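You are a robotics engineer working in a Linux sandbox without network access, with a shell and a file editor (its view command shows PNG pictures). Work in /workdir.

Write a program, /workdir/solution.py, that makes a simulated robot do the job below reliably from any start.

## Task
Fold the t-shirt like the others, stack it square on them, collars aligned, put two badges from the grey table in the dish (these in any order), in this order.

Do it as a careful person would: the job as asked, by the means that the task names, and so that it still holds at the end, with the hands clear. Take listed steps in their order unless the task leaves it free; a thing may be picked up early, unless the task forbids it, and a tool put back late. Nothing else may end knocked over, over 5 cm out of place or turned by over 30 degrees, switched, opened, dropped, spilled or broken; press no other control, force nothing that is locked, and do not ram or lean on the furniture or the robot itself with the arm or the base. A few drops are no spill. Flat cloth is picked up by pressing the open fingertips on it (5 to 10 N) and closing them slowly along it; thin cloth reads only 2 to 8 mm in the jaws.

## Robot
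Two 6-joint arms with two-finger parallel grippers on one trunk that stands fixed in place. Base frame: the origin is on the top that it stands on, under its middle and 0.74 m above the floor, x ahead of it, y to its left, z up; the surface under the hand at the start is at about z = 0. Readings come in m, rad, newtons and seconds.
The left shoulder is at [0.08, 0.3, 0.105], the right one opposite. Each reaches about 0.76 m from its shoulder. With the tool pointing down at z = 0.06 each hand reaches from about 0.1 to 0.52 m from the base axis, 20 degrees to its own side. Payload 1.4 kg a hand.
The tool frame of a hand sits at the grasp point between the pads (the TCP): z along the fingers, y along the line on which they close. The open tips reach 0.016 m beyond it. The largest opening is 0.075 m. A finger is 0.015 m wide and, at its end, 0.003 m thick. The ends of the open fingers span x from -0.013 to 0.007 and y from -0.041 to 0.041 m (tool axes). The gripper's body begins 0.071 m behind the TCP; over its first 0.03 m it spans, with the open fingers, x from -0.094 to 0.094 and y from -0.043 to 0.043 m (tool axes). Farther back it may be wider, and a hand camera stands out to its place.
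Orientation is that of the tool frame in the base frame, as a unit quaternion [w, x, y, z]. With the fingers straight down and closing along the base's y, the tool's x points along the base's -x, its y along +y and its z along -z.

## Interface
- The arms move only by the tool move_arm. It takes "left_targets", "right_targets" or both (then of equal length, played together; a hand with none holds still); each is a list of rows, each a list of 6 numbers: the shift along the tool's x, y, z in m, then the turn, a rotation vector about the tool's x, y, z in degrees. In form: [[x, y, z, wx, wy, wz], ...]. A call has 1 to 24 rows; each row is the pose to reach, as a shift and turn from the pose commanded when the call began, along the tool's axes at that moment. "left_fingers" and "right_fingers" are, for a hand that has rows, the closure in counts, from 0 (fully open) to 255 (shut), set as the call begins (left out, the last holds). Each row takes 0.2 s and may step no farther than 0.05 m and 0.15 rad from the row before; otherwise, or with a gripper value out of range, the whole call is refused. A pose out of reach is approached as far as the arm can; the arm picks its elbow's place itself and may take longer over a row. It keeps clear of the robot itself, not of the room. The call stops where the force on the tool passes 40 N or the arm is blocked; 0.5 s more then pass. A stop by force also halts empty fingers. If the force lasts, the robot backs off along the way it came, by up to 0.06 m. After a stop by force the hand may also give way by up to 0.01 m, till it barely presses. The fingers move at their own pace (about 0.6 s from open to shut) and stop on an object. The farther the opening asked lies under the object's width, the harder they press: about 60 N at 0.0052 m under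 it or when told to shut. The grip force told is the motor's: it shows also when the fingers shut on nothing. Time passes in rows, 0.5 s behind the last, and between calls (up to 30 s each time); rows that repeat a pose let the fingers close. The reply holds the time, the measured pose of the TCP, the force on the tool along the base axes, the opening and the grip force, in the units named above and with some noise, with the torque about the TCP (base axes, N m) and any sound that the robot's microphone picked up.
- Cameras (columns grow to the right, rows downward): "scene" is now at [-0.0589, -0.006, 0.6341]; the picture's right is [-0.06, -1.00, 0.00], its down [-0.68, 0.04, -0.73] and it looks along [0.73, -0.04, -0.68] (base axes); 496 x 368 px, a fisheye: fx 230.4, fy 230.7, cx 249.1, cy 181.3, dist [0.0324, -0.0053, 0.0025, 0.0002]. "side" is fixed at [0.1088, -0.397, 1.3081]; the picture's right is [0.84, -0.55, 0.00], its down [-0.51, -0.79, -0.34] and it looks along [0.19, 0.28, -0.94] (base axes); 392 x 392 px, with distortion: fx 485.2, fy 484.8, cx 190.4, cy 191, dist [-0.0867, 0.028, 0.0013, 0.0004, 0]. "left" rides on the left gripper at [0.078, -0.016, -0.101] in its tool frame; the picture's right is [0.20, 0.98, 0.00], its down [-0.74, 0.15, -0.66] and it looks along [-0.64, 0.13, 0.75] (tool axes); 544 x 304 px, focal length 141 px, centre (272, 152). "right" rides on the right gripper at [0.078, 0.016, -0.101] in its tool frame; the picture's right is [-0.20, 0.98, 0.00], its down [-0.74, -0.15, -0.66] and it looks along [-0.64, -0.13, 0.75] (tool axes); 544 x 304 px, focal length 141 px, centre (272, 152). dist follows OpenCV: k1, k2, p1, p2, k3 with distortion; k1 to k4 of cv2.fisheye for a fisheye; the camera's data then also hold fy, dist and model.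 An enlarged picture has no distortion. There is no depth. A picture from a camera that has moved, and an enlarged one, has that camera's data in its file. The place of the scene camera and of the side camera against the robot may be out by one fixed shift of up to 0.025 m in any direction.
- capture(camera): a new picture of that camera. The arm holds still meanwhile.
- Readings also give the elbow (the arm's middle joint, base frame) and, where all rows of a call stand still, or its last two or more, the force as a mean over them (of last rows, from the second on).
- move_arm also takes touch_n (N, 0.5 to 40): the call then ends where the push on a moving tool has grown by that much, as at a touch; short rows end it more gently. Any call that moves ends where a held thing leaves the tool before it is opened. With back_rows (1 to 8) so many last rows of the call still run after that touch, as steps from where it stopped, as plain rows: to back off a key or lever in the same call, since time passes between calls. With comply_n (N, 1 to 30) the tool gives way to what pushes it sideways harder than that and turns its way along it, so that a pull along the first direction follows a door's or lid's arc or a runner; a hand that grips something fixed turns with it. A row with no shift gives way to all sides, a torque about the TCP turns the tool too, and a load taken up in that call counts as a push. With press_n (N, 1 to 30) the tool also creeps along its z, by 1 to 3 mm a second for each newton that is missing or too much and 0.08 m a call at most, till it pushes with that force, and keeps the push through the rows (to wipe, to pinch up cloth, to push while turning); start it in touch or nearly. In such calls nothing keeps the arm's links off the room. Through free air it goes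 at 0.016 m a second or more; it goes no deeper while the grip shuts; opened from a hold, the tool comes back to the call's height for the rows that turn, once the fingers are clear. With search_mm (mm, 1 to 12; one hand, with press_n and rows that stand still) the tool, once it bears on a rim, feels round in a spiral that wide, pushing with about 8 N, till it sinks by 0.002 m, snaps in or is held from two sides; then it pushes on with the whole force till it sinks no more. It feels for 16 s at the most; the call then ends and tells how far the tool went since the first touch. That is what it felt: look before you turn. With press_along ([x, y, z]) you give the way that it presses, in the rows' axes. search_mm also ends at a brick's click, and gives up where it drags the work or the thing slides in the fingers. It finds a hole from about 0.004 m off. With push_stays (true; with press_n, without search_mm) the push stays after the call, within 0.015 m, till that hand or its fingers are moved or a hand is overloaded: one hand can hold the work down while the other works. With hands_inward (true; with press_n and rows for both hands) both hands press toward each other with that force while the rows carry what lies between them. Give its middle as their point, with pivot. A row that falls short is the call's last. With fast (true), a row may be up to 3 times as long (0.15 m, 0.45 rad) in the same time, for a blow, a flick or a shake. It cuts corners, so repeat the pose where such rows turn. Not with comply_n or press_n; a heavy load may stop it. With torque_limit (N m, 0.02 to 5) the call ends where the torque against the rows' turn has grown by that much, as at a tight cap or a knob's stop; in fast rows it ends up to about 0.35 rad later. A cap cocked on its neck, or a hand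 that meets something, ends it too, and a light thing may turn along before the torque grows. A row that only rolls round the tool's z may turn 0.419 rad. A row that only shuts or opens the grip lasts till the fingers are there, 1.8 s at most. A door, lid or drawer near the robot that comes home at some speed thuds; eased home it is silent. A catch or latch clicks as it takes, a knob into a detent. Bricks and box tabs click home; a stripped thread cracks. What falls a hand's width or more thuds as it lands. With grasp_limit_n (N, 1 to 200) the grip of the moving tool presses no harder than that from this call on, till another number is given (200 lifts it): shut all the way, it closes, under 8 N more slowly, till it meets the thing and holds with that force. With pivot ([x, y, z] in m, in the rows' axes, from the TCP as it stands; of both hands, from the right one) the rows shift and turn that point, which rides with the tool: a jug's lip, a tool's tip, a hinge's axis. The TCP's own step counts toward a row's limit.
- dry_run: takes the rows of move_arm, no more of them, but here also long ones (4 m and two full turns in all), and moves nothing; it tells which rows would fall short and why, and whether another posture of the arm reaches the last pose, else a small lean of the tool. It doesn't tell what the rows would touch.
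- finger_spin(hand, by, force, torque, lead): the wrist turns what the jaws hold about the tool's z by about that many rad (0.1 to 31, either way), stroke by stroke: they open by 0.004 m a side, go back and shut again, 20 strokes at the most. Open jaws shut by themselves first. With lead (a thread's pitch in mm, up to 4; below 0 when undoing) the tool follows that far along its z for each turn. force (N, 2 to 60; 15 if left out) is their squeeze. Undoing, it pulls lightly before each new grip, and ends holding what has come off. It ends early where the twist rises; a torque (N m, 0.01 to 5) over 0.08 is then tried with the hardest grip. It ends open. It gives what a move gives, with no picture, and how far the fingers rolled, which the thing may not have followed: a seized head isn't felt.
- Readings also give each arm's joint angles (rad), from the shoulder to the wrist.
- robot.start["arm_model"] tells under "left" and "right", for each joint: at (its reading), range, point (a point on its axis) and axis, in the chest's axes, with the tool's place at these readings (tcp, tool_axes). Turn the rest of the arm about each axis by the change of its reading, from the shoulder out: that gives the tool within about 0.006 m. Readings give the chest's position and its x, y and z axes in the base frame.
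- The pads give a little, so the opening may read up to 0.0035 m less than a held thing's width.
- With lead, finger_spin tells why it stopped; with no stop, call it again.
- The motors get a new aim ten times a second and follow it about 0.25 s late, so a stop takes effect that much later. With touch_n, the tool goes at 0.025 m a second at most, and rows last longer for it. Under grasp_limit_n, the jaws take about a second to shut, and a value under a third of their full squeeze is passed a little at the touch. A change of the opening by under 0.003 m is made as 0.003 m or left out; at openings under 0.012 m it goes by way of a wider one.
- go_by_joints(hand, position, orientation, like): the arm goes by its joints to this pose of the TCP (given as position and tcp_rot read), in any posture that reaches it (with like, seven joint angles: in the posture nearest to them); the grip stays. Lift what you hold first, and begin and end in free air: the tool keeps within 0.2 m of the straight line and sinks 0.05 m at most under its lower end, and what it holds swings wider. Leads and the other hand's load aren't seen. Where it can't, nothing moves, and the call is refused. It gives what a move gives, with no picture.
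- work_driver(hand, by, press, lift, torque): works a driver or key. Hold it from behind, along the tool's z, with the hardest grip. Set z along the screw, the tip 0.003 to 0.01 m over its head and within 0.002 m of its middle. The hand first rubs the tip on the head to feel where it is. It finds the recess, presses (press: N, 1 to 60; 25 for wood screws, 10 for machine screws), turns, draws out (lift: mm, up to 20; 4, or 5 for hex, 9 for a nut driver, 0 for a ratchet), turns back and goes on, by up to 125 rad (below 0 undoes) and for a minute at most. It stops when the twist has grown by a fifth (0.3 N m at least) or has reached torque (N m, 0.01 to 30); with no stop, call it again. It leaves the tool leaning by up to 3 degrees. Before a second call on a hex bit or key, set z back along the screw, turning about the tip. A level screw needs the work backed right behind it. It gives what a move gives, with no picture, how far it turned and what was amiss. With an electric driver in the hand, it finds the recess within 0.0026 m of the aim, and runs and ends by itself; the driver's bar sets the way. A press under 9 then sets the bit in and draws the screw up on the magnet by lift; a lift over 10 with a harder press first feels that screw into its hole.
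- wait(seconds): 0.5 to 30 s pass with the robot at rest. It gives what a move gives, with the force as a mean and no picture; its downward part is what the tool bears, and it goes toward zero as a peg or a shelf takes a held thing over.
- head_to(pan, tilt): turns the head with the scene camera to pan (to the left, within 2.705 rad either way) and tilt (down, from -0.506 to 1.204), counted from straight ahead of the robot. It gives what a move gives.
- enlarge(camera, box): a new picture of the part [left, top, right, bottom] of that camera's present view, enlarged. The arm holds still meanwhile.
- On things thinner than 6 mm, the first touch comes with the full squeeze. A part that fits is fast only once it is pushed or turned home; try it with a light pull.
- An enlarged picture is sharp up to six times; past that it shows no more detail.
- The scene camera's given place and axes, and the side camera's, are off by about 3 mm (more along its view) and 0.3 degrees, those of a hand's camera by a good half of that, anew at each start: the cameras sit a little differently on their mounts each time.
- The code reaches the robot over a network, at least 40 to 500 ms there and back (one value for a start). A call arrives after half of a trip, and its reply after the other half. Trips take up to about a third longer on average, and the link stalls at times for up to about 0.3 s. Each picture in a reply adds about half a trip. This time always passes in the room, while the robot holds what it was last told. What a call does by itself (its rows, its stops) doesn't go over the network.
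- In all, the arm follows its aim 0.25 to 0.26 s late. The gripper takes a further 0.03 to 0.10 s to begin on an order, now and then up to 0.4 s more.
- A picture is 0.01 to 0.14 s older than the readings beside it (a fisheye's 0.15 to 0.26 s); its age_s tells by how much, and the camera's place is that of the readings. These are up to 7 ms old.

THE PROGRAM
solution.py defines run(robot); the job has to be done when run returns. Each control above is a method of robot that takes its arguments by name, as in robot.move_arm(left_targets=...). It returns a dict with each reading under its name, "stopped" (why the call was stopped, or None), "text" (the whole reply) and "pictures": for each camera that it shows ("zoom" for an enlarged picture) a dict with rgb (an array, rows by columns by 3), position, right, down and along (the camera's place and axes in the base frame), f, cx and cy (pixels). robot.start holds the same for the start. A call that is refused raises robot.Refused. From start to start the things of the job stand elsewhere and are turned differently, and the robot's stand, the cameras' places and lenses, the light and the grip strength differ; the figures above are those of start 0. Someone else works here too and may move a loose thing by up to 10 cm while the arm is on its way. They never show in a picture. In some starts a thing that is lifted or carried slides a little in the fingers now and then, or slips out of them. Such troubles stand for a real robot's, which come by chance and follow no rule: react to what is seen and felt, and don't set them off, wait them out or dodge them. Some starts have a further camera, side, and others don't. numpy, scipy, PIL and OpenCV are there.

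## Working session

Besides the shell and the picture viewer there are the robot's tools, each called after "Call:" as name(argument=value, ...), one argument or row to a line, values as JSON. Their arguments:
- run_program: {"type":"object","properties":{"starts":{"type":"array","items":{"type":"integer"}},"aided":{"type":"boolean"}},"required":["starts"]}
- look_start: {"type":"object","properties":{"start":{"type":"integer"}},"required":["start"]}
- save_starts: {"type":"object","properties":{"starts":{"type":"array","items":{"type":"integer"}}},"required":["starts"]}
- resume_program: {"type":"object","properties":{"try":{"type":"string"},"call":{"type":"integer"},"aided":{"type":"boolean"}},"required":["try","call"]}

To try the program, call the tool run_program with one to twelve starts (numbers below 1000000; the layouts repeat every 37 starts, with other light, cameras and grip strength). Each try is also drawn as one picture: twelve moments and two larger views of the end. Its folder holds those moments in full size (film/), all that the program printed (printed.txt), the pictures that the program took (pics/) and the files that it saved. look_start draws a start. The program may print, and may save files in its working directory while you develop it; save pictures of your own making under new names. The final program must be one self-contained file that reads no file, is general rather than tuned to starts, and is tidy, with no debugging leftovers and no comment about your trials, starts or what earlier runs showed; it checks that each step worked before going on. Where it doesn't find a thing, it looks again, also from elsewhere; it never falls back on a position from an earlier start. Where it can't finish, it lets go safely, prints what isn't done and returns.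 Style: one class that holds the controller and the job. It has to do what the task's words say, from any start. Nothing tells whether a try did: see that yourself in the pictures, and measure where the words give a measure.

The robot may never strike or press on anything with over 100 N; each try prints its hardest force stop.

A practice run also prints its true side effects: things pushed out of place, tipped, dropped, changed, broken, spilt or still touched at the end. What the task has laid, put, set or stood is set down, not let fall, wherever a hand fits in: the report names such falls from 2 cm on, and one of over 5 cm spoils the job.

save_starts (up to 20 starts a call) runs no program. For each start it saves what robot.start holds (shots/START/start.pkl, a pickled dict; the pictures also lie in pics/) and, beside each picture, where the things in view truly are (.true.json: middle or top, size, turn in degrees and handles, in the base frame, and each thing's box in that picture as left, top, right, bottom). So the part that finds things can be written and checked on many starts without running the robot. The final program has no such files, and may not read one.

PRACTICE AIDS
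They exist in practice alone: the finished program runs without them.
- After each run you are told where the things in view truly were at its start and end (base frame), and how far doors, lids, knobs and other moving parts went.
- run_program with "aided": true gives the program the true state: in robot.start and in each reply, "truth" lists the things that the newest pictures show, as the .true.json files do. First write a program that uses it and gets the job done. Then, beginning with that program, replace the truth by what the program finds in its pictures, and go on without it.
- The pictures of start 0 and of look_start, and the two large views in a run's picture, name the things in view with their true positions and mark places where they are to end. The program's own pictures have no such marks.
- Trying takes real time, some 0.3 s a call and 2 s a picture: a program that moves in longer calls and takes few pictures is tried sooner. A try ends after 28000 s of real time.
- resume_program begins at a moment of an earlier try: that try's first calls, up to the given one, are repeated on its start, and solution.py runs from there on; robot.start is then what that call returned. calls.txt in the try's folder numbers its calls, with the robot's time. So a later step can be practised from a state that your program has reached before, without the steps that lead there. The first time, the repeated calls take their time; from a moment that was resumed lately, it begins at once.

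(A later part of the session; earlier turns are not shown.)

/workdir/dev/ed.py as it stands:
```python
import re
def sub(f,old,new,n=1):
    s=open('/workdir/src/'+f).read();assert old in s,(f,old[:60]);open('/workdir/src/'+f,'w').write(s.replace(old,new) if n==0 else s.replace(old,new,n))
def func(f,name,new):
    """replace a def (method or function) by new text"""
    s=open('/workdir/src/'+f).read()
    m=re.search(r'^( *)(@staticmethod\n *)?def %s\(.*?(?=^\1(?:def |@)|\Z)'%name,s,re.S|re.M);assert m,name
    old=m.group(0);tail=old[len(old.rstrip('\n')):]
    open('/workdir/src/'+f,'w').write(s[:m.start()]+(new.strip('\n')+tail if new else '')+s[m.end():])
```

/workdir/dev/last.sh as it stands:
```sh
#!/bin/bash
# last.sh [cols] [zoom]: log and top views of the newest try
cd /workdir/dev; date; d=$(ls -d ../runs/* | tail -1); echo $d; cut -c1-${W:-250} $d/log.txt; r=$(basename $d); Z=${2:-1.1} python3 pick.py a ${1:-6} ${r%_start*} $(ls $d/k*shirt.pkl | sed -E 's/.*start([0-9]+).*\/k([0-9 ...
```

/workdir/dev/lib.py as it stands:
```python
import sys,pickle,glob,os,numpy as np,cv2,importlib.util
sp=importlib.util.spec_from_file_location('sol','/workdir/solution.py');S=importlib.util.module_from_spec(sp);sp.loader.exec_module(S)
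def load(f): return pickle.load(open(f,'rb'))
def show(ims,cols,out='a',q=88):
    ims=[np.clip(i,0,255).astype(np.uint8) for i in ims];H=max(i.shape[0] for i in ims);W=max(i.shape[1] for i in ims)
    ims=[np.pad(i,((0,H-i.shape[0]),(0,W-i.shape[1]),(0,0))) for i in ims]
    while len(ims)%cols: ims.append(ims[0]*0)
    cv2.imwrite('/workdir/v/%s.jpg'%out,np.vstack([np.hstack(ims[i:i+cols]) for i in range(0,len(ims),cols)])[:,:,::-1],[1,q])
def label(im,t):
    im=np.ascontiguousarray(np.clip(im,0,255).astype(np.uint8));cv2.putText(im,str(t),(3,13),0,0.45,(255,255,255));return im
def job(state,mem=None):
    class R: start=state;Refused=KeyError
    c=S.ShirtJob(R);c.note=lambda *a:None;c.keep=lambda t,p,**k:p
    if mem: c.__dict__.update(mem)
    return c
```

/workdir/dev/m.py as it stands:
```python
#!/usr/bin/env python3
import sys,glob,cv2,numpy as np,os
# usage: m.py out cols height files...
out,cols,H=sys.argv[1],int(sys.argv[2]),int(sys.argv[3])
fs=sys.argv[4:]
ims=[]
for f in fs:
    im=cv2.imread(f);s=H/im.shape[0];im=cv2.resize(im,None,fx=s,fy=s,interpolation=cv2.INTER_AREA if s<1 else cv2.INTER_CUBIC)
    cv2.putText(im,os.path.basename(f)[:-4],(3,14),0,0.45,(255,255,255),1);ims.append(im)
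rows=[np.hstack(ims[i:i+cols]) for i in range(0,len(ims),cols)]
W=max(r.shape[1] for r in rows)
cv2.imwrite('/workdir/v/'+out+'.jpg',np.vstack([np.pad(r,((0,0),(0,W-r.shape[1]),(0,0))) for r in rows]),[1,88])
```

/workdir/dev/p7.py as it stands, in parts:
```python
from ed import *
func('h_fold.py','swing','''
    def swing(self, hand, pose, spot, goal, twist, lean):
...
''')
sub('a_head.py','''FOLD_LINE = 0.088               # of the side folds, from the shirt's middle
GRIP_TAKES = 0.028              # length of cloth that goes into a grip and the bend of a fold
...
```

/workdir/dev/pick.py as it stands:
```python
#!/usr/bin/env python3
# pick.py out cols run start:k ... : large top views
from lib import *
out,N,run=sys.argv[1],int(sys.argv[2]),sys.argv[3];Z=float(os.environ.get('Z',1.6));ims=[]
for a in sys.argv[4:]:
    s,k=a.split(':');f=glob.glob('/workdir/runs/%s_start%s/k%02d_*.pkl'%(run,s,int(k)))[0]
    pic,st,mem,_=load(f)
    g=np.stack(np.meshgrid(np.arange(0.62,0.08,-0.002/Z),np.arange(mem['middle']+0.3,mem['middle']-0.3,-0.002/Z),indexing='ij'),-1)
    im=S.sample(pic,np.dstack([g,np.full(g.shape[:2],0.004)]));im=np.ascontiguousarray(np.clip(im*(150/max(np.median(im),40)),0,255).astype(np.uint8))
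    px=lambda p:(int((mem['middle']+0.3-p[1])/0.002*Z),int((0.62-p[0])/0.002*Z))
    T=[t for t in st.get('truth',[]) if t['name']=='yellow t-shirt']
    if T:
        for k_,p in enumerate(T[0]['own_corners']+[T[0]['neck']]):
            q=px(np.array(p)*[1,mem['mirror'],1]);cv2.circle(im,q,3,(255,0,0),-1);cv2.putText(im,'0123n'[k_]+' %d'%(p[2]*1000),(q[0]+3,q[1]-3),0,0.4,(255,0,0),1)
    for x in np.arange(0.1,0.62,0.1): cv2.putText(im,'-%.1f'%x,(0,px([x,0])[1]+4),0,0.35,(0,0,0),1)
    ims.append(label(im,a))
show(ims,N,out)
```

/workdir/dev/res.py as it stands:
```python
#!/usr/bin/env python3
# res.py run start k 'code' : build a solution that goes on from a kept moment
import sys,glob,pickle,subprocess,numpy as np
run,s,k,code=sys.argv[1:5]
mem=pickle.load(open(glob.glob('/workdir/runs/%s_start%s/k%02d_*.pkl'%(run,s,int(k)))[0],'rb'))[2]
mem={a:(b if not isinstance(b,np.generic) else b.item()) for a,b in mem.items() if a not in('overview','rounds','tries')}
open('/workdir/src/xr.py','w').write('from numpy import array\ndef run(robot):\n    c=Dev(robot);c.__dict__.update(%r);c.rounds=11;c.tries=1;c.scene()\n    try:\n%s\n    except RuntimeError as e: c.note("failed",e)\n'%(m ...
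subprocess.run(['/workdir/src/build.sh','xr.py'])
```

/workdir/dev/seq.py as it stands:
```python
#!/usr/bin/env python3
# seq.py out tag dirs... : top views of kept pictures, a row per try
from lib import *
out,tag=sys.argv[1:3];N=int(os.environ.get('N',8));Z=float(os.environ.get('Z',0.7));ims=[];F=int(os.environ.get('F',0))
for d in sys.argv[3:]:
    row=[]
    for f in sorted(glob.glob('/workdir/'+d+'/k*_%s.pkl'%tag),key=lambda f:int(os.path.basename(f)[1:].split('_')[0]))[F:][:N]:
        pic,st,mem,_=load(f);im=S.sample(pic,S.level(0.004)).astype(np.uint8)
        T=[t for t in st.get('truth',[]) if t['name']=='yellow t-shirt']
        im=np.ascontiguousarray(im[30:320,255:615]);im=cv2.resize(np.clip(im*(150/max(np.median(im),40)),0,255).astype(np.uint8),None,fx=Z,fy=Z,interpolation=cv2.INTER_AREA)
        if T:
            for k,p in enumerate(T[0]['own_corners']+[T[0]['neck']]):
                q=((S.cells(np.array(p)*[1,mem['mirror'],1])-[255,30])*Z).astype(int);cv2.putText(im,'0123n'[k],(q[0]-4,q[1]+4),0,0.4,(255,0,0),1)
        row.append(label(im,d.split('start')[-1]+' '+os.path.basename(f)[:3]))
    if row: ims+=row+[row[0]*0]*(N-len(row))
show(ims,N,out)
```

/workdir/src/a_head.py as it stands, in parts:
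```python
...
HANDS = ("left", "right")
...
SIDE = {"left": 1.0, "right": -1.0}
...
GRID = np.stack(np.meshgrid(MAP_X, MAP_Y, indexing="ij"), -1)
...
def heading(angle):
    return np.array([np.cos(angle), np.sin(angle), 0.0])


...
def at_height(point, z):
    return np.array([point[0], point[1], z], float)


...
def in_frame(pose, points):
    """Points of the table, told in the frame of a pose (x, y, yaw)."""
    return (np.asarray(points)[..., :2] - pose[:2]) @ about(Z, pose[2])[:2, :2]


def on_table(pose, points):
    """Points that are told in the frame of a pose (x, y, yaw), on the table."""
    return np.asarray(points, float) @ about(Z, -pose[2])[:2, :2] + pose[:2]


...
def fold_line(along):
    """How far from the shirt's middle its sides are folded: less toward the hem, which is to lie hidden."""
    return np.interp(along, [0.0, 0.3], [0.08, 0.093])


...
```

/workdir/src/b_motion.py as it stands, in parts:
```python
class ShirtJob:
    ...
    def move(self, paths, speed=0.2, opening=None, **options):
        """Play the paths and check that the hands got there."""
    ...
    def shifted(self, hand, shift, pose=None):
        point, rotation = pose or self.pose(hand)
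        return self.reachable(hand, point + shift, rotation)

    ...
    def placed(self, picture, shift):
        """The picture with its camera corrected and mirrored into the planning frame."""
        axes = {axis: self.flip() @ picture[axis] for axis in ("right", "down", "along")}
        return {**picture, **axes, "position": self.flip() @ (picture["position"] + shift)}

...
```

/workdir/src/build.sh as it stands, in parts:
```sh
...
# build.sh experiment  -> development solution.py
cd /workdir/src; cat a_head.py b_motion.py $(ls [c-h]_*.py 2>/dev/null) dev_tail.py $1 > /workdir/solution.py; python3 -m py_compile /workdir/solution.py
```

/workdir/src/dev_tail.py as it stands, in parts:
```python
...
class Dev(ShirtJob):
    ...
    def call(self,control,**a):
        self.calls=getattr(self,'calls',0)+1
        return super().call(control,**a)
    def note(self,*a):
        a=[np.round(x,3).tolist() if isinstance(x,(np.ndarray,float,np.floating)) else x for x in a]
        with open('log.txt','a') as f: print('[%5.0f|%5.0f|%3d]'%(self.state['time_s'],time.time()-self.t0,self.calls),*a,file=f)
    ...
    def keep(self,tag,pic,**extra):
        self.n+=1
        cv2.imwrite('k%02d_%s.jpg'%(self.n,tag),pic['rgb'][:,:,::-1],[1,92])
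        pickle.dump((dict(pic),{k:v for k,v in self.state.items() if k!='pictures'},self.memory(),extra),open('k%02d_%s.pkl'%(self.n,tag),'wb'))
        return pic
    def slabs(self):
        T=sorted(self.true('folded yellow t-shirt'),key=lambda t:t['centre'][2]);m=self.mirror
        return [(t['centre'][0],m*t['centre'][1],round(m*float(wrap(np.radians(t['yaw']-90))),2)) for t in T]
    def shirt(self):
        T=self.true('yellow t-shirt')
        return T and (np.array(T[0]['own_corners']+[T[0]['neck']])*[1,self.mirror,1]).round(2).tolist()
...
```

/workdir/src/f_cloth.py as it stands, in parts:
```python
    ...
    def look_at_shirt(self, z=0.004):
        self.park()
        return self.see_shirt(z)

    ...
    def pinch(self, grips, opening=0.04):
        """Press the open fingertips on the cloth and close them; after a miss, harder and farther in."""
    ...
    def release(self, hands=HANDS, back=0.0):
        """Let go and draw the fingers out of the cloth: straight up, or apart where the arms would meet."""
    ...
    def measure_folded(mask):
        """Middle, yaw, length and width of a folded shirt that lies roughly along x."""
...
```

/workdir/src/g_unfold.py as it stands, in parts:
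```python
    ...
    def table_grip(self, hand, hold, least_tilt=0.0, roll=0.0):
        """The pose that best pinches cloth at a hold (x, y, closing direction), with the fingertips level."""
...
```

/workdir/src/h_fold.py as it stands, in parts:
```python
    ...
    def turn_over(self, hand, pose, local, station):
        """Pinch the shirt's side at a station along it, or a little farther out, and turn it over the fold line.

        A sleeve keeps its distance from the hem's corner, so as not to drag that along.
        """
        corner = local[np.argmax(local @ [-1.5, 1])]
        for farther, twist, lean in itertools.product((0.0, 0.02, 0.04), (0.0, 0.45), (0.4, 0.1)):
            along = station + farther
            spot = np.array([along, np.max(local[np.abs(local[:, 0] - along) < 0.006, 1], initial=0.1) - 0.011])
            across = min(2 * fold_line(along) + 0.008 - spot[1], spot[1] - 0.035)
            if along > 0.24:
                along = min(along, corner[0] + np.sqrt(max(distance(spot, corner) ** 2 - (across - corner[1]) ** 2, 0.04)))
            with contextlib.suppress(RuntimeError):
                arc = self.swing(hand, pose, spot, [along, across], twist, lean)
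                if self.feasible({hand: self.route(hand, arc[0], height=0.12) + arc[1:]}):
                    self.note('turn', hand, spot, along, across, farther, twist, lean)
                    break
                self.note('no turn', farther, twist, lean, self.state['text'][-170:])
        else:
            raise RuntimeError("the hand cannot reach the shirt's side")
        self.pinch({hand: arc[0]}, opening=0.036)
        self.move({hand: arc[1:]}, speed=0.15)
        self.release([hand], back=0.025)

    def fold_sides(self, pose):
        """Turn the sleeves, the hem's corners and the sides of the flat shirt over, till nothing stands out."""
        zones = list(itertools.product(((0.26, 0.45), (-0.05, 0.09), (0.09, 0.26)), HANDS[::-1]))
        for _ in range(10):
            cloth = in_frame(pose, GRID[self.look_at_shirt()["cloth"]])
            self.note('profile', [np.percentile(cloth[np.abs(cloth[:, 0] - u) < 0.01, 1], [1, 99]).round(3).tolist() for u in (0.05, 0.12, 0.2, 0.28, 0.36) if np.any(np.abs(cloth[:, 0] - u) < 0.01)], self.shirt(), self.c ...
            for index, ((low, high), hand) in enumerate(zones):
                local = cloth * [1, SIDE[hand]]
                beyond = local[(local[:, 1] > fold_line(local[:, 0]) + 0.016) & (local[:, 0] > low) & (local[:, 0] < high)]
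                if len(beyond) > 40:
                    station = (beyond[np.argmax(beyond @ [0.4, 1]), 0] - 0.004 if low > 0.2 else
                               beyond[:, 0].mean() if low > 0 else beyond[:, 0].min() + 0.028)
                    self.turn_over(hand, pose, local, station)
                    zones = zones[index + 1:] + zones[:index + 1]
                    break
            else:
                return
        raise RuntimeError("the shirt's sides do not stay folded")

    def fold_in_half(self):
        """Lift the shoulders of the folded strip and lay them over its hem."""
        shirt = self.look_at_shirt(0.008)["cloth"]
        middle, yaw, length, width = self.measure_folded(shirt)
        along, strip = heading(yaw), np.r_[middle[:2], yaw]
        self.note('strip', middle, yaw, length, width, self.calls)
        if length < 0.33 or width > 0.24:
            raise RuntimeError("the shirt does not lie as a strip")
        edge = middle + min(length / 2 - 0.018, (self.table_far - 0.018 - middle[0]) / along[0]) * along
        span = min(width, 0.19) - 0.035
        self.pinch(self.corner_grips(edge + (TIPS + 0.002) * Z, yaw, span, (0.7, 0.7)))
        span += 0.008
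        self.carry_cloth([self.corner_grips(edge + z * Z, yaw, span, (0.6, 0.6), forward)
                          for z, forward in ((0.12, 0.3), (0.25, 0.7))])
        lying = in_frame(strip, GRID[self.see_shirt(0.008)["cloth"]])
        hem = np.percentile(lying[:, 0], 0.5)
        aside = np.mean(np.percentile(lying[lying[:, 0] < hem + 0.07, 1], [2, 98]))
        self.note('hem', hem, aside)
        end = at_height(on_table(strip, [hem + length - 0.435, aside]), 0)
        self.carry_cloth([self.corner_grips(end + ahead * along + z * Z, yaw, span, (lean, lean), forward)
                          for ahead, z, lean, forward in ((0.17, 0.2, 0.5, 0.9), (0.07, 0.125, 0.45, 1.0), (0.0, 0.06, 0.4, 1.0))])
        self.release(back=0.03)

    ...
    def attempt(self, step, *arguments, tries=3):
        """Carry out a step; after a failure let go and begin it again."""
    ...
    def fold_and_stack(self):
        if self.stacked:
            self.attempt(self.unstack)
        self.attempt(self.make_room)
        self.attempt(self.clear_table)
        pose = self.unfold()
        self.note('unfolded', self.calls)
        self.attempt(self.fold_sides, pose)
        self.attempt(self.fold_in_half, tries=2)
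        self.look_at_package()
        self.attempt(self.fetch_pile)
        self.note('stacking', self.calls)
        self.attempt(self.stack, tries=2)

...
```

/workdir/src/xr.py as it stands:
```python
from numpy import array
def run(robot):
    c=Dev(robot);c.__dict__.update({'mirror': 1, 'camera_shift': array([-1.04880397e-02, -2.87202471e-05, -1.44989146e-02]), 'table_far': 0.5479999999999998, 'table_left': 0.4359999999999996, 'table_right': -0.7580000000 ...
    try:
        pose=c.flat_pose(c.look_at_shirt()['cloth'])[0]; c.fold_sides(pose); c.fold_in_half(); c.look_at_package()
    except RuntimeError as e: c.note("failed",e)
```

Call:
resume_program(
  try="043_start34",
  call=67,
  aided=true,
)

```text
start 34: the program ran to its end; ended at 209 s after 111 calls; force stops 0; side effects: none; picture: runs/045_start34/film.png
truly, at the start (base frame, m): yellow t-shirt middle [0.311, -0.186, 0.022], its own corners (two of the hem, then the upper outer ends) [[0.364, -0.17, 0.003], [0.306, -0.191, 0.002], [0.287, -0.12, 0.001], [0.338, -0.306, 0.002]], the middle of its top edge [0.26, -0.214, 0.002], 22% lying open; badge middle [0.397, -0.503, 0.008], turned 148.0 degrees; badge dish top [0.072, -0.529, 0.004], turned 22.0 degrees; badge middle [0.393, -0.348, 0.008], turned 13.0 degrees; dish middle [0.072, -0.529, 0.015], turned 22.0 degrees; folded yellow t-shirt middle [0.264, 0.234, 0.052], turned 90.0 degrees; folded yellow t-shirt middle [0.256, 0.229, 0.031], turned 91.0 degrees; folded yellow t-shirt middle [0.264, 0.237, 0.01], turned 89.0 degrees; fire extinguisher middle [0.801, 0.359, 0.07], turned 0.0 degrees
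truly, at the end (base frame, m): yellow t-shirt middle [0.38, -0.034, 0.009], its own corners (two of the hem, then the upper outer ends) [[0.17, -0.029, 0.014], [0.2, 0.026, 0.006], [0.463, -0.053, 0.012], [0.458, -0.081, 0.038]], the middle of its top edge [0.572, -0.049, -0.02], 51% lying open; badge middle [0.397, -0.503, 0.008], turned 148.0 degrees; badge dish top [0.072, -0.529, 0.004], turned 22.0 degrees; badge middle [0.393, -0.348, 0.008], turned 13.0 degrees; dish middle [0.072, -0.529, 0.015], turned 22.0 degrees; folded yellow t-shirt middle [0.264, 0.234, 0.052], turned 90.0 degrees; folded yellow t-shirt middle [0.256, 0.229, 0.031], turned 91.0 degrees; folded yellow t-shirt middle [0.264, 0.237, 0.01], turned 89.0 degrees
```

```bash
/workdir/dev/last.sh
```

```text
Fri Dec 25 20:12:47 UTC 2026
../runs/045_start34
[   82|    1|  2] flat? [0.135, -0.042, -0.043] 0.017 1.0 0.001
[   82|    2|  3] profile [[-0.148, 0.148], [-0.147, 0.149], [-0.152, 0.151], [-0.174, 0.19], [-0.161, 0.228]] [[0.16, -0.2, 0.02], [0.18, 0.09, 0.0], [0.5, 0.17, 0.01], [0.47, -0.21, 0.0], [0.57, -0.08, -0.02]] 3
[   82|    2|  4] turn right [0.339, 0.169] 0.314 0.025 0.0 0.0 0.4
[   89|   18|  8] pinch r p[0.464, -0.224, 0.019] f[3.7, 1.2, 9.1] gap0.0018
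[   97|   45| 14] profile [[-0.15, 0.148], [-0.141, 0.149], [-0.124, 0.151], [-0.104, 0.192], [-0.099, 0.228]] [[0.16, -0.19, 0.03], [0.18, 0.09, 0.0], [0.5, 0.17, 0.01], [0.46, -0.1, 0.04], [0.57, -0.07, -0.02]] 14
[   97|   45| 15] turn left [0.358, 0.221] 0.323 -0.027 0.0 0.0 0.4
[  102|   62| 19] pinch l p[0.498, 0.161, 0.017] f[5.8, -3.2, 8.8] gap0.0029
[  111|   89| 25] profile [[-0.148, 0.146], [-0.139, 0.137], [-0.124, 0.111], [-0.104, 0.102], [-0.096, 0.098]] [[0.16, -0.19, 0.03], [0.19, 0.09, 0.01], [0.46, -0.07, 0.01], [0.46, -0.1, 0.04], [0.57, -0.07, -0.02]] 25
[  111|   89| 26] turn right [0.046, 0.139] 0.046 0.033 0.0 0.0 0.4
[  117|  108| 30] pinch r p[0.173, -0.18, 0.018] f[1.4, 1.3, 8.2] gap0.0023
[  124|  129| 36] profile [[-0.08, 0.142], [-0.089, 0.131], [-0.094, 0.108], [-0.101, 0.102], [-0.097, 0.098]] [[0.16, -0.06, 0.01], [0.18, 0.09, 0.01], [0.46, -0.07, 0.01], [0.46, -0.1, 0.04], [0.57, -0.07, -0.02]] 36
[  124|  129| 37] turn left [0.051, 0.133] 0.051 0.039 0.0 0.0 0.4
[  130|  144| 41] pinch l p[0.19, 0.086, 0.018] f[2.0, -2.9, 8.9] gap0.0023
[  136|  161| 47] profile [[-0.08, 0.096], [-0.089, 0.106], [-0.094, 0.111], [-0.101, 0.104], [-0.097, 0.098]] [[0.16, -0.06, 0.02], [0.19, 0.01, 0.01], [0.46, -0.07, 0.01], [0.46, -0.1, 0.04], [0.57, -0.07, -0.02]] 47
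[  136|  161| 48] turn left [0.163, 0.1] 0.163 0.065 0.0 0.0 0.4
[  142|  176| 52] pinch l p[0.297, 0.048, 0.019] f[0.6, -0.4, 8.6] gap0.0032
[  148|  200| 58] profile [[-0.068, 0.106], [-0.082, 0.103], [-0.092, 0.104], [-0.098, 0.106], [-0.095, 0.1]] [[0.17, -0.05, 0.02], [0.2, 0.02, 0.01], [0.46, -0.07, 0.01], [0.46, -0.1, 0.04], [0.57, -0.07, -0.02]] 58
[  148|  200| 59] turn left [0.055, 0.096] 0.055 0.061 0.0 0.0 0.4
[  154|  218| 63] pinch l p[0.194, 0.049, 0.021] f[0.0, -0.3, 6.7] gap0.0034
[  161|  241| 69] profile [[-0.068, 0.09], [-0.081, 0.101], [-0.09, 0.107], [-0.096, 0.108], [-0.095, 0.1]] [[0.16, -0.05, 0.01], [0.18, 0.02, 0.01], [0.46, -0.07, 0.01], [0.46, -0.1, 0.04], [0.57, -0.07, -0.02]] 69
[  161|  241| 70] turn left [0.205, 0.098] 0.205 0.063 0.0 0.0 0.4
[  167|  257| 74] pinch l p[0.342, 0.045, 0.019] f[4.9, -2.8, 8.7] gap0.0038
[  173|  281| 80] profile [[-0.058, 0.102], [-0.071, 0.108], [-0.079, 0.103], [-0.086, 0.114], [-0.085, 0.11]] [[0.17, -0.04, 0.01], [0.19, 0.03, 0.01], [0.45, -0.06, 0.01], [0.45, -0.09, 0.04], [0.57, -0.06, -0.02]] 80
[  173|  281| 81] turn left [0.365, 0.101] 0.363 0.066 0.0 0.0 0.4
[  180|  300| 85] pinch l p[0.505, 0.041, 0.023] f[2.8, -2.4, 8.7] gap0.0030
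[  186|  324| 91] profile [[-0.058, 0.102], [-0.069, 0.111], [-0.076, 0.113], [-0.081, 0.117], [-0.077, 0.107]] [[0.17, -0.04, 0.01], [0.19, 0.03, 0.01], [0.46, -0.06, 0.01], [0.46, -0.08, 0.04], [0.57, -0.05, -0.02]] 91
[  186|  324| 92] turn left [0.055, 0.092] 0.055 0.057 0.0 0.0 0.4
[  192|  343| 96] pinch l p[0.19, 0.044, 0.022] f[2.6, -1.8, 8.5] gap0.0032
[  199|  369|102] profile [[-0.054, 0.094], [-0.067, 0.109], [-0.074, 0.115], [-0.079, 0.118], [-0.078, 0.109]] [[0.17, -0.03, 0.01], [0.2, 0.02, 0.01], [0.46, -0.06, 0.01], [0.46, -0.08, 0.04], [0.57, -0.05, -0.02]] 102
[  199|  370|103] turn left [0.184, 0.105] 0.184 0.07 0.0 0.0 0.4
[  205|  388|107] pinch l p[0.323, 0.056, 0.02] f[-1.8, 2.2, 6.7] gap0.0031
[  209|  413|111] failed the shirt's sides do not stay folded
```

View /workdir/v/a.jpg

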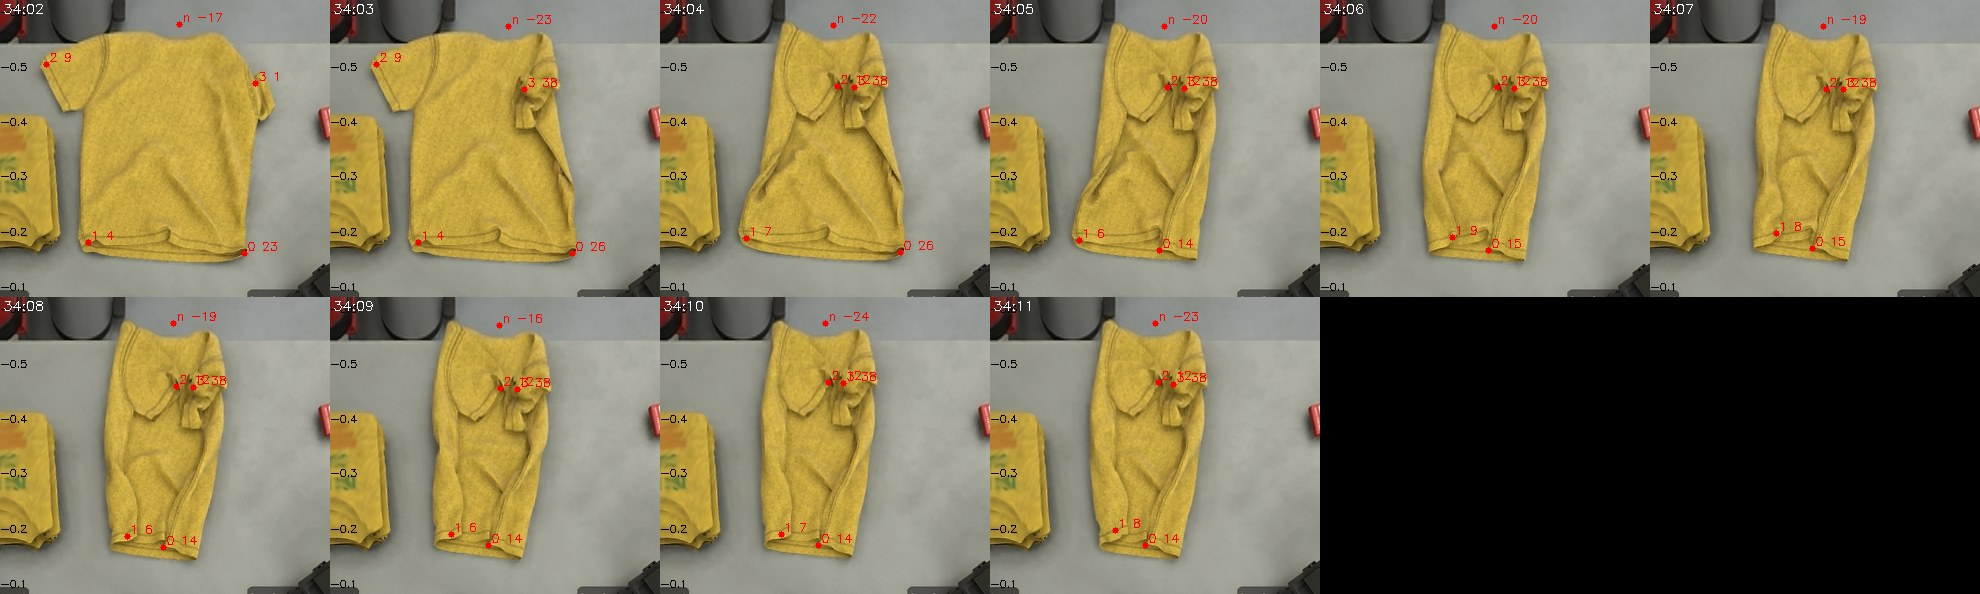

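```bash
cd /workdir/dev; cat > p8.py <<'EOF'
from ed import *
func('h_fold.py','fold_sides','''
    def fold_sides(self, pose):
        """Turn the sleeves and the hem's corners of the flat shirt over, and then whatever still stands out."""
        sleeve, hem, waist = (0.26, 0.45), (-0.05, 0.09), (0.09, 0.26)
        cloth = None
        for ((low, high), leeway), hand in itertools.product(
                ((sleeve, 0.012), (hem, 0.012), (sleeve, 0.035), (hem, 0.035), (waist, 0.033)), HANDS[::-1]):
            if cloth is None:
                cloth = in_frame(pose, GRID[self.look_at_shirt()["cloth"]])
                self.note('profile', [np.percentile(cloth[np.abs(cloth[:, 0] - u) < 0.01, 1], [1, 99]).round(3).tolist() for u in (0.05, 0.12, 0.2, 0.28, 0.36) if np.any(np.abs(cloth[:, 0] - u) < 0.01)], self.shirt(), self.calls)
            local = cloth * [1, SIDE[hand]]
            beyond = local[(local[:, 1] > fold_line(local[:, 0]) + leeway) & (local[:, 0] > low) & (local[:, 0] < high)]
            if len(beyond) > 40:
                station = (beyond[np.argmax(beyond @ [0.4, 1]), 0] - 0.004 if low > 0.2 else
                           beyond[:, 0].mean() if low > 0 else beyond[:, 0].min() + 0.035)
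                self.turn_over(hand, pose, local, station)
                cloth = None

    def look_at_strip(self):
        """Pose (middle, yaw), length and width of the shirt with its sides folded."""
        middle, yaw, length, width = self.measure_folded(self.look_at_shirt(0.008)["cloth"])
        self.note('strip', middle, yaw, length, width, self.calls)
        if length < 0.3 or width > 0.235:
            raise RuntimeError("the shirt does not lie as a strip")
        return np.r_[middle[:2], yaw], length, width

    def pull_strip(self):
        """Draw the strip toward the robot by its hem, if its shoulders hang over the table's edge."""
        strip, length, _ = self.look_at_strip()
        hem = on_table(strip, [0.012 - length / 2, 0])
        way = min(hem[0] + 0.405 - self.table_far, hem[0] - 0.095)
        if way > 0.025:
            self.pinch({"right": self.table_grip("right", np.r_[hem, strip[2]], 0.5)})
            self.move({"right": [self.shifted("right", 0.008 * Z - way * heading(strip[2]))]}, speed=0.1)
            self.release(["right"])
''')
sub('h_fold.py','''        shirt = self.look_at_shirt(0.008)["cloth"]
        middle, yaw, length, width = self.measure_folded(shirt)
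        along, strip = heading(yaw), np.r_[middle[:2], yaw]
        self.note('strip', middle, yaw, length, width, self.calls)
        if length < 0.33 or width > 0.24:
            raise RuntimeError("the shirt does not lie as a strip")
''','''        strip, length, width = self.look_at_strip()
        middle, yaw, along = at_height(strip, 0), strip[2], heading(strip[2])
''')
sub('h_fold.py',"spot[1] - 0.035)","spot[1] - 0.05)")
sub('h_fold.py','''        self.attempt(self.fold_in_half, tries=2)''','''        self.attempt(self.pull_strip)
        self.attempt(self.fold_in_half, tries=2)''')
sub('a_head.py','[0.0, 0.3], [0.08, 0.093]','[0.0, 0.3], [0.074, 0.087]')
sub('dev_tail.py','''    def slabs(self):''','''    def side(self):
        try: self.keep('side',self.placed(self.call('capture',camera='side')['pictures']['side'],0))
        except RuntimeError: pass
    def slabs(self):''')
EOF
python3 p8.py; python3 res.py 045 34 6 "c.pull_strip(); c.fold_in_half(); c.look_at_package(); c.fetch_pile(); c.note('stacking',c.calls); c.attempt(c.stack,tries=1); c.side(); c.return_pile(); c.side()"; sed -n 112,116p ../runs/045_start34/calls.txt
```

```text
112 133.5 s move_arm
113 136.0 s move_arm
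114 136.1 s enlarge
115 136.2 s dry_run
116 138.0 s move_arm
```

Call:
resume_program(
  try="045_start34",
  call=114,
  aided=true,
)

```text
start 34: the program ran to its end; ended at 318 s after 127 calls; force stops 0; side effects: shirt pile was pushed out of place; class shirt is still touched; picture: runs/046_start34/film.png
truly, at the start (base frame, m): yellow t-shirt middle [0.311, -0.186, 0.022], its own corners (two of the hem, then the upper outer ends) [[0.364, -0.17, 0.003], [0.306, -0.191, 0.002], [0.287, -0.12, 0.001], [0.338, -0.306, 0.002]], the middle of its top edge [0.26, -0.214, 0.002], 22% lying open; badge middle [0.397, -0.503, 0.008], turned 148.0 degrees; badge dish top [0.072, -0.529, 0.004], turned 22.0 degrees; badge middle [0.393, -0.348, 0.008], turned 13.0 degrees; dish middle [0.072, -0.529, 0.015], turned 22.0 degrees; folded yellow t-shirt middle [0.264, 0.234, 0.052], turned 90.0 degrees; folded yellow t-shirt middle [0.256, 0.229, 0.031], turned 91.0 degrees; folded yellow t-shirt middle [0.264, 0.237, 0.01], turned 89.0 degrees; fire extinguisher middle [0.801, 0.359, 0.07], turned 0.0 degrees
truly, at the end (base frame, m): yellow t-shirt middle [0.207, 0.224, 0.073], its own corners (two of the hem, then the upper outer ends) [[0.177, 0.277, 0.076], [0.276, 0.25, 0.07], [0.235, 0.265, 0.075], [0.111, 0.258, 0.066]], the middle of its top edge [0.241, 0.355, 0.064], 34% lying open; badge middle [0.397, -0.503, 0.008], turned 148.0 degrees; badge dish top [0.072, -0.529, 0.004], turned 22.0 degrees; badge middle [0.393, -0.348, 0.008], turned 13.0 degrees; folded yellow t-shirt middle [0.211, 0.26, 0.052], turned 1.0 degrees; folded yellow t-shirt middle [0.21, 0.263, 0.031], turned 4.0 degrees; folded yellow t-shirt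 middle [0.211, 0.256, 0.01], turned 4.0 degrees; dish middle [0.072, -0.529, 0.015], turned 22.0 degrees
```

```bash
F=1 W=400 /workdir/dev/last.sh; cd /workdir/dev; d=$(ls -d ../runs/* | tail -1); python3 m.py b 4 480 $d/k*hang.jpg $d/k*stack.jpg $(ls $d/k*pile.jpg | tail -1)
```

```text
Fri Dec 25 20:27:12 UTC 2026
../runs/046_start34
[  136|    2|  2] strip [0.351, -0.046, 0.0] -0.08 0.402 0.202 2
[  136|    2|  3] strip [0.351, -0.046, 0.0] -0.08 0.402 0.202 3
[  148|   39|  8] pinch l p[0.537, 0.004, 0.02] f[-4.7, 1.5, 3.6] gap0.0042 r p[0.528, -0.127, 0.018] f[1.6, 0.0, 3.4] gap0.0034
[  151|   52| 10] hem -0.048 -0.008
[  160|   87| 17] package [0.347, -0.058, -0.02] 0.255 0.217 0.964 0.006 [0.02, -0.002] 0.06700000166893005 [[0.32, -0.08, 0.01], [0.34, -0.01, 0.01], [0.34, -0.06, 0.01], [0.35, -0.15, 0.01], [0.22, -0.05, 0.0]] 17
[  160|   89| 19] pile seen [0.267, 0.235, 0.021] 1.0 [(0.264, 0.237, -0.02), (0.256, 0.229, 0.02), (0.264, 0.234, 0.0)]
[  160|   90| 19] banned [-0.028, 0.102, 4.712]
[  160|   92| 20] push [0.002, 0.102, 4.712] [-0.006, -0.04, 0.12] [[0.02, 0.15, 1.41], [0.01, -0.05, 1.73]]
[  166|   94| 22] l p[0.266, 0.356, 0.031] f[-0.3, 1.3, 1.3] gap0.0746
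[  168|   97| 23] l p[0.249, 0.3, 0.031] f[3.7, 1.6, 1.5] gap0.0746
[  172|  101| 26] pile seen [0.271, 0.196, 0.205] 1.0 [(0.265, 0.194, 0.14), (0.261, 0.188, 0.17), (0.268, 0.196, 0.17)]
[  172|  101| 26] banned [-0.118, -0.018, 0.0]
[  172|  102| 27] push [-0.118, -0.041, 0.0] [0.076, 0.025, 0.24] [[0.03, 0.09, -1.92], [0.04, 0.09, -2.03]]
[  178|  106| 29] l p[0.147, 0.124, 0.032] f[-1.9, -0.8, 2.1] gap0.0746
[  180|  110| 30] l p[0.248, 0.149, 0.032] f[-2.6, 2.1, -0.7] gap0.0746
[  185|  114| 33] pile seen [0.352, 0.218, 0.239] 1.0 [(0.342, 0.214, 0.17), (0.343, 0.21, 0.21), (0.35, 0.218, 0.21)]
[  185|  115| 34] push [0.01, 0.102, 4.712] [0.004, -0.04, -0.2] [[-0.01, 0.05, 1.74], [0.01, -0.1, 1.67]]
[  189|  117| 36] l p[0.331, 0.34, 0.033] f[1.0, -0.5, 2.2] gap0.0746
[  191|  120| 37] l p[0.374, 0.283, 0.031] f[-4.4, 0.5, -0.5] gap0.0746
[  194|  123| 40] pile seen [0.357, 0.182, 0.083] 0.975 [(0.347, 0.181, 0.05), (0.347, 0.177, 0.07), (0.355, 0.181, 0.07)]
[  194|  123| 41] push [-0.031, -0.102, 1.571] [0.009, 0.039, -0.072] [[-0.07, 0.07, -0.81], [-0.06, 0.08, -0.97]]
[  199|  128| 43] l p[0.336, 0.058, 0.031] f[-4.3, 4.0, 0.4] gap0.0746
[  200|  135| 44] l p[0.334, 0.118, 0.029] f[2.4, -4.2, 1.1] gap0.0746
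[  204|  140| 47] pile seen [0.36, 0.219, -0.052] 0.975 [(0.352, 0.222, -0.07), (0.353, 0.221, -0.07), (0.359, 0.218, -0.07)]
[  204|  140| 47] stacking 47
[  204|  141| 48] package [0.347, -0.058, 0.0] 0.255 0.216 0.972 0.006 [0.021, -0.002] 0.06800000369548798 [[0.32, -0.08, 0.01], [0.34, -0.01, 0.01], [0.34, -0.06, 0.01], [0.35, -0.15, 0.01], [0.22, -0.05, 0.0]] 48
[  216|  192| 53] pinch l p[0.454, 0.031, 0.024] f[-5.3, 3.4, 5.5] gap0.0068 r p[0.458, -0.139, 0.022] f[2.9, 0.3, 5.8] gap0.0068
[  226|  251| 58] laid l p[0.477, 0.309, 0.095] f[-6.4, 0.2, -1.4] gap0.0065 r p[0.466, 0.123, 0.097] f[-5.4, -4.3, -1.3] gap0.0064
[  238|  299| 64] stacked 0.0 0.005 [0.021, 0.008] [0.36, 0.219, -0.052] [(0.352, 0.222, -0.07), (0.353, 0.221, -0.07), (0.359, 0.218, -0.07)] [[0.34, 0.18, 0.08], [0.36, 0.29, 0.07], [0.35, 0.25, 0.08], [0.36, 0.12, 0.07], [0.25, 0.24, 0.06]] [[0.389, 0.218, 0.072]]
[  238|  300| 66] pile seen [0.394, 0.244, -0.032] 0.5 [(0.352, 0.222, -0.07), (0.353, 0.221, -0.07), (0.359, 0.218, -0.07)]
[  238|  301| 67] push [0.118, 0.011, 3.142] [-0.119, -0.012, 0.0] [[0.0, -0.01, 0.08], [-0.1, -0.01, 0.14]]
[  242|  303| 69] l p[0.527, 0.251, 0.034] f[1.6, 0.1, 1.2] gap0.0750
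[  244|  314| 70] l p[0.401, 0.24, 0.032] f[6.3, -0.6, 6.0] gap0.0750
[  247|  331| 73] pile seen [0.317, 0.218, 1.567] 0.6 [(0.284, 0.216, -0.09), (0.274, 0.214, -0.07), (0.273, 0.21, -0.05)]
[  247|  332| 74] push [0.118, -0.019, 3.142] [-0.114, 0.025, -0.84] [[0.02, 0.15, 1.43], [-0.05, -0.09, 1.1]]
[  251|  334| 76] l p[0.337, 0.358, 0.031] f[-0.9, -0.2, 1.5] gap0.0750
[  255|  355| 77] l p[0.394, 0.171, 0.029] f[-5.4, 3.0, 1.1] gap0.0750
[  258|  368| 80] pile seen [0.294, 0.135, 0.98] 0.55 [(0.269, 0.155, -0.65), (0.262, 0.159, -0.65), (0.257, 0.161, -0.66)]
[  258|  369| 81] push [-0.118, 0.005, 0.0] [0.199, -0.016, -0.16] [[-0.04, 0.09, -1.15], [0.04, 0.09, -2.0]]
[  263|  375| 83] l p[0.217, 0.023, 0.031] f[-0.9, 0.5, 1.5] gap0.0750
[  266|  396| 84] l p[0.332, 0.205, 0.032] f[-1.7, -0.6, -1.2] gap0.0750
[  270|  412| 87] pile seen [0.414, 0.28, 0.673] 0.65 [(0.38, 0.296, -0.82), (0.375, 0.302, -0.82), (0.374, 0.308, -0.8)]
[  270|  412| 88] push [0.118, -0.03, 3.142] [-0.144, 0.061, -0.8] [[0.04, 0.03, 0.61], [-0.1, -0.02, 0.2]]
[  274|  415| 90] l p[0.537, 0.342, 0.032] f[2.3, -0.1, 2.0] gap0.0750
[  278|  442| 91] l p[0.379, 0.193, 0.029] f[6.2, -2.4, 1.0] gap0.0750
[  280|  453| 94] pile seen [0.291, 0.248, -0.147] 0.45 [(0.284, 0.278, -1.54), (0.284, 0.286, -1.54), (0.287, 0.286, -1.54)]
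[  280|  454| 95] push [0.118, 0.041, 3.142] [-0.02, -0.003, 0.1] [[-0.1, 0.01, -0.07], [-0.1, -0.0, 0.0]]
[  284|  456| 97] l p[0.432, 0.271, 0.033] f[-0.8, -0.2, 1.2] gap0.0750
[  285|  459| 98] l p[0.391, 0.287, 0.03] f[0.1, -0.1, -1.0] gap0.0750
[  288|  470|101] pile seen [0.291, 0.245, -0.115] 0.525 [(0.284, 0.278, -1.54), (0.284, 0.286, -1.54), (0.287, 0.286, -1.54)]
[  288|  470|102] push [0.118, 0.041, 3.142] [-0.02, -0.003, 0.1] [[-0.1, 0.0, -0.04], [-0.1, -0.0, 0.03]]
[  291|  472|104] l p[0.433, 0.27, 0.031] f[0.4, 0.5, 1.3] gap0.0750
[  292|  475|105] l p[0.39, 0.285, 0.029] f[6.8, -1.0, -0.9] gap0.0750
[  296|  489|108] pile seen [0.292, 0.244, -0.092] 0.475 [(0.284, 0.278, -1.54), (0.284, 0.286, -1.54), (0.287, 0.286, -1.54)]
[  296|  489|109] push [0.118, 0.041, 3.142] [-0.019, -0.005, 0.06] [[-0.1, 0.0, -0.02], [-0.1, -0.0, 0.03]]
[  299|  491|111] l p[0.432, 0.274, 0.031] f[-5.5, 0.3, 0.1] gap0.0750
[  300|  496|112] l p[0.392, 0.281, 0.029] f[5.5, 0.0, -1.2] gap0.0750
[  303|  510|115] pile seen [0.293, 0.246, -0.111] 0.525 [(0.284, 0.278, -1.54), (0.284, 0.286, -1.54), (0.287, 0.286, -1.54)]
[  303|  510|116] push [0.118, 0.041, 3.142] [-0.02, -0.003, 0.1] [[-0.1, 0.0, -0.04], [-0.1, -0.0, 0.03]]
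[  306|  512|118] l p[0.434, 0.273, 0.034] f[1.5, 0.1, 1.3] gap0.0750
[  308|  516|119] l p[0.39, 0.284, 0.03] f[5.2, -0.4, 0.3] gap0.0750
[  310|  529|122] pile seen [0.298, 0.264, -1.514] 0.525 [(0.284, 0.278, -1.54), (0.284, 0.286, -1.54), (0.287, 0.286, -1.54)]
[  310|  531|123] push [-0.041, 0.102, 4.712] [0.039, -0.092, 0.0] [[-0.1, -0.0, 0.02], [-0.1, -0.02, 0.19]]
[  315|  534|125] l p[0.416, 0.311, 0.032] f[0.2, 0.9, 1.7] gap0.0750
[  317|  548|126] l p[0.311, 0.268, 0.03] f[4.3, 0.3, -0.4] gap0.0750
[  318|  556|127] failed the pile did not get to its place
```

View /workdir/v/a.jpg

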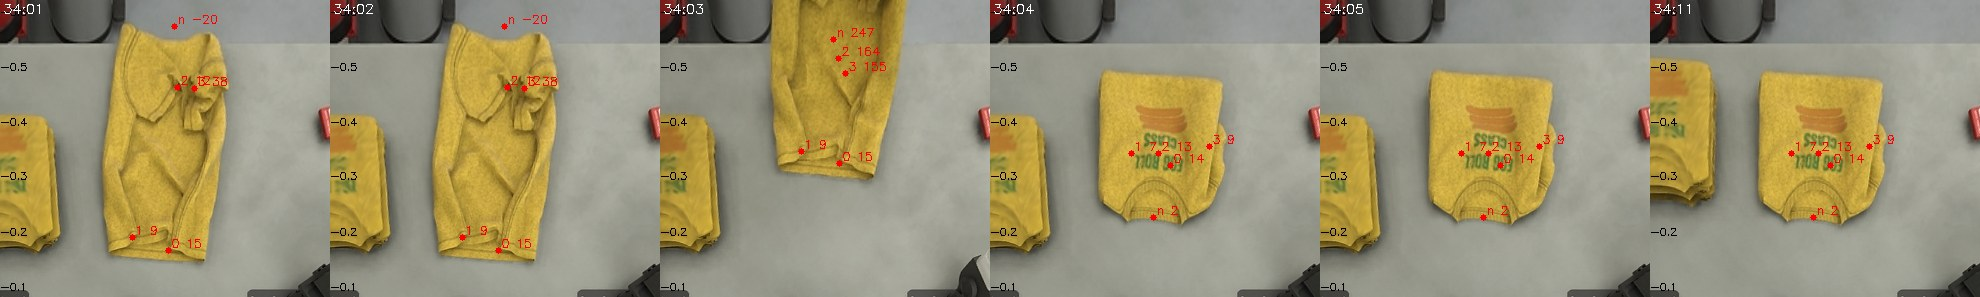

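View /workdir/v/b.jpg

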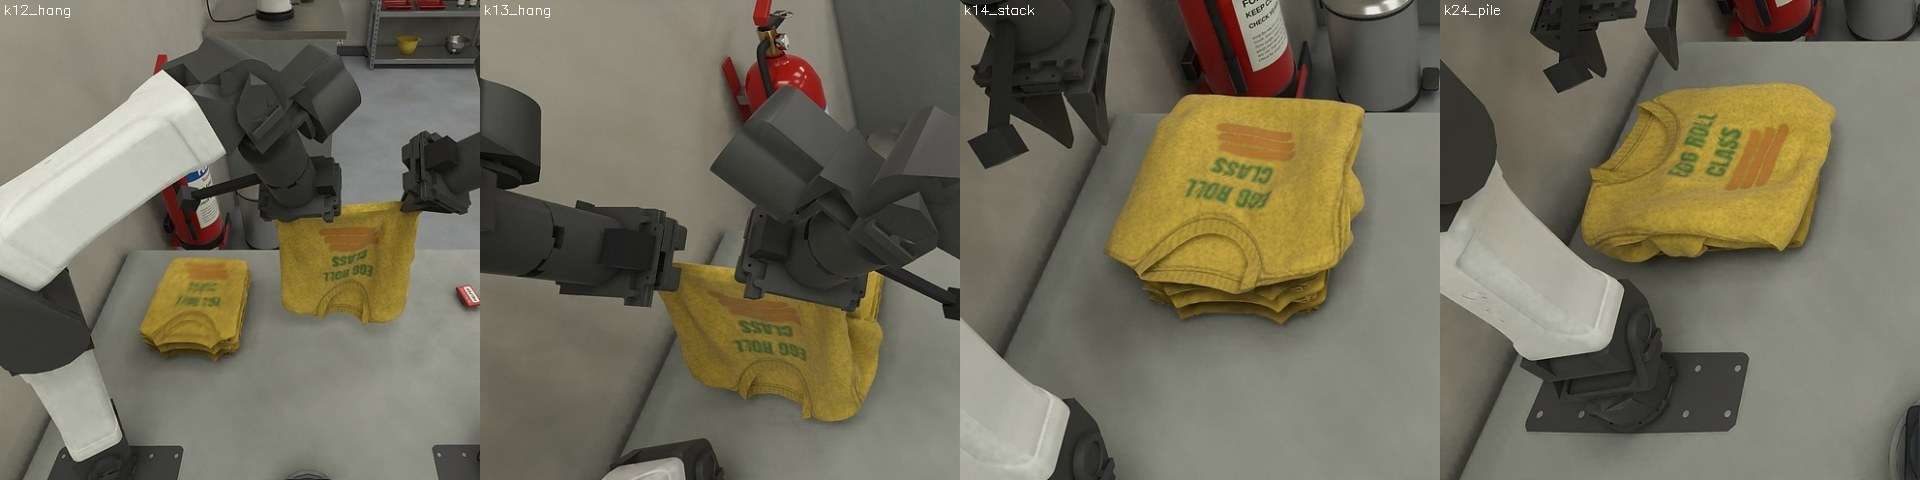

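```bash
cd /workdir/dev; N=11 Z=0.5 python3 seq.py a shirt runs/043_start{5,6,7,18,20,21,22}; for s in 5 6 7 20 21 22; do echo == $s; grep -E "pair.*True|trouble" ../runs/043_start$s/log.txt | sed -E 's/.*\] ([a-z ]+) True.*/\1/' | tr '\n' ','; echo; done
```

```text
== 5
new left,new right,new left,new right,hem,sleeves,side,hem,
== 6
new left,new right,hem,side,new left,new right,hem,side,new left,[  314| 1420|198] trouble the arm fell short,hem,
== 7
new left,new left,new right,new left,new right,new left,new right,new left,new right,
== 20
new left,new right,side,sleeves,hem,hem,side,hem,hem,hem,
== 21
new left,new left,new left,new left,[  271| 1377|166] trouble the arm fell short,new left,new right,new left,
== 22
new left,hem,side,new left,hem,side,new left,hem,
```

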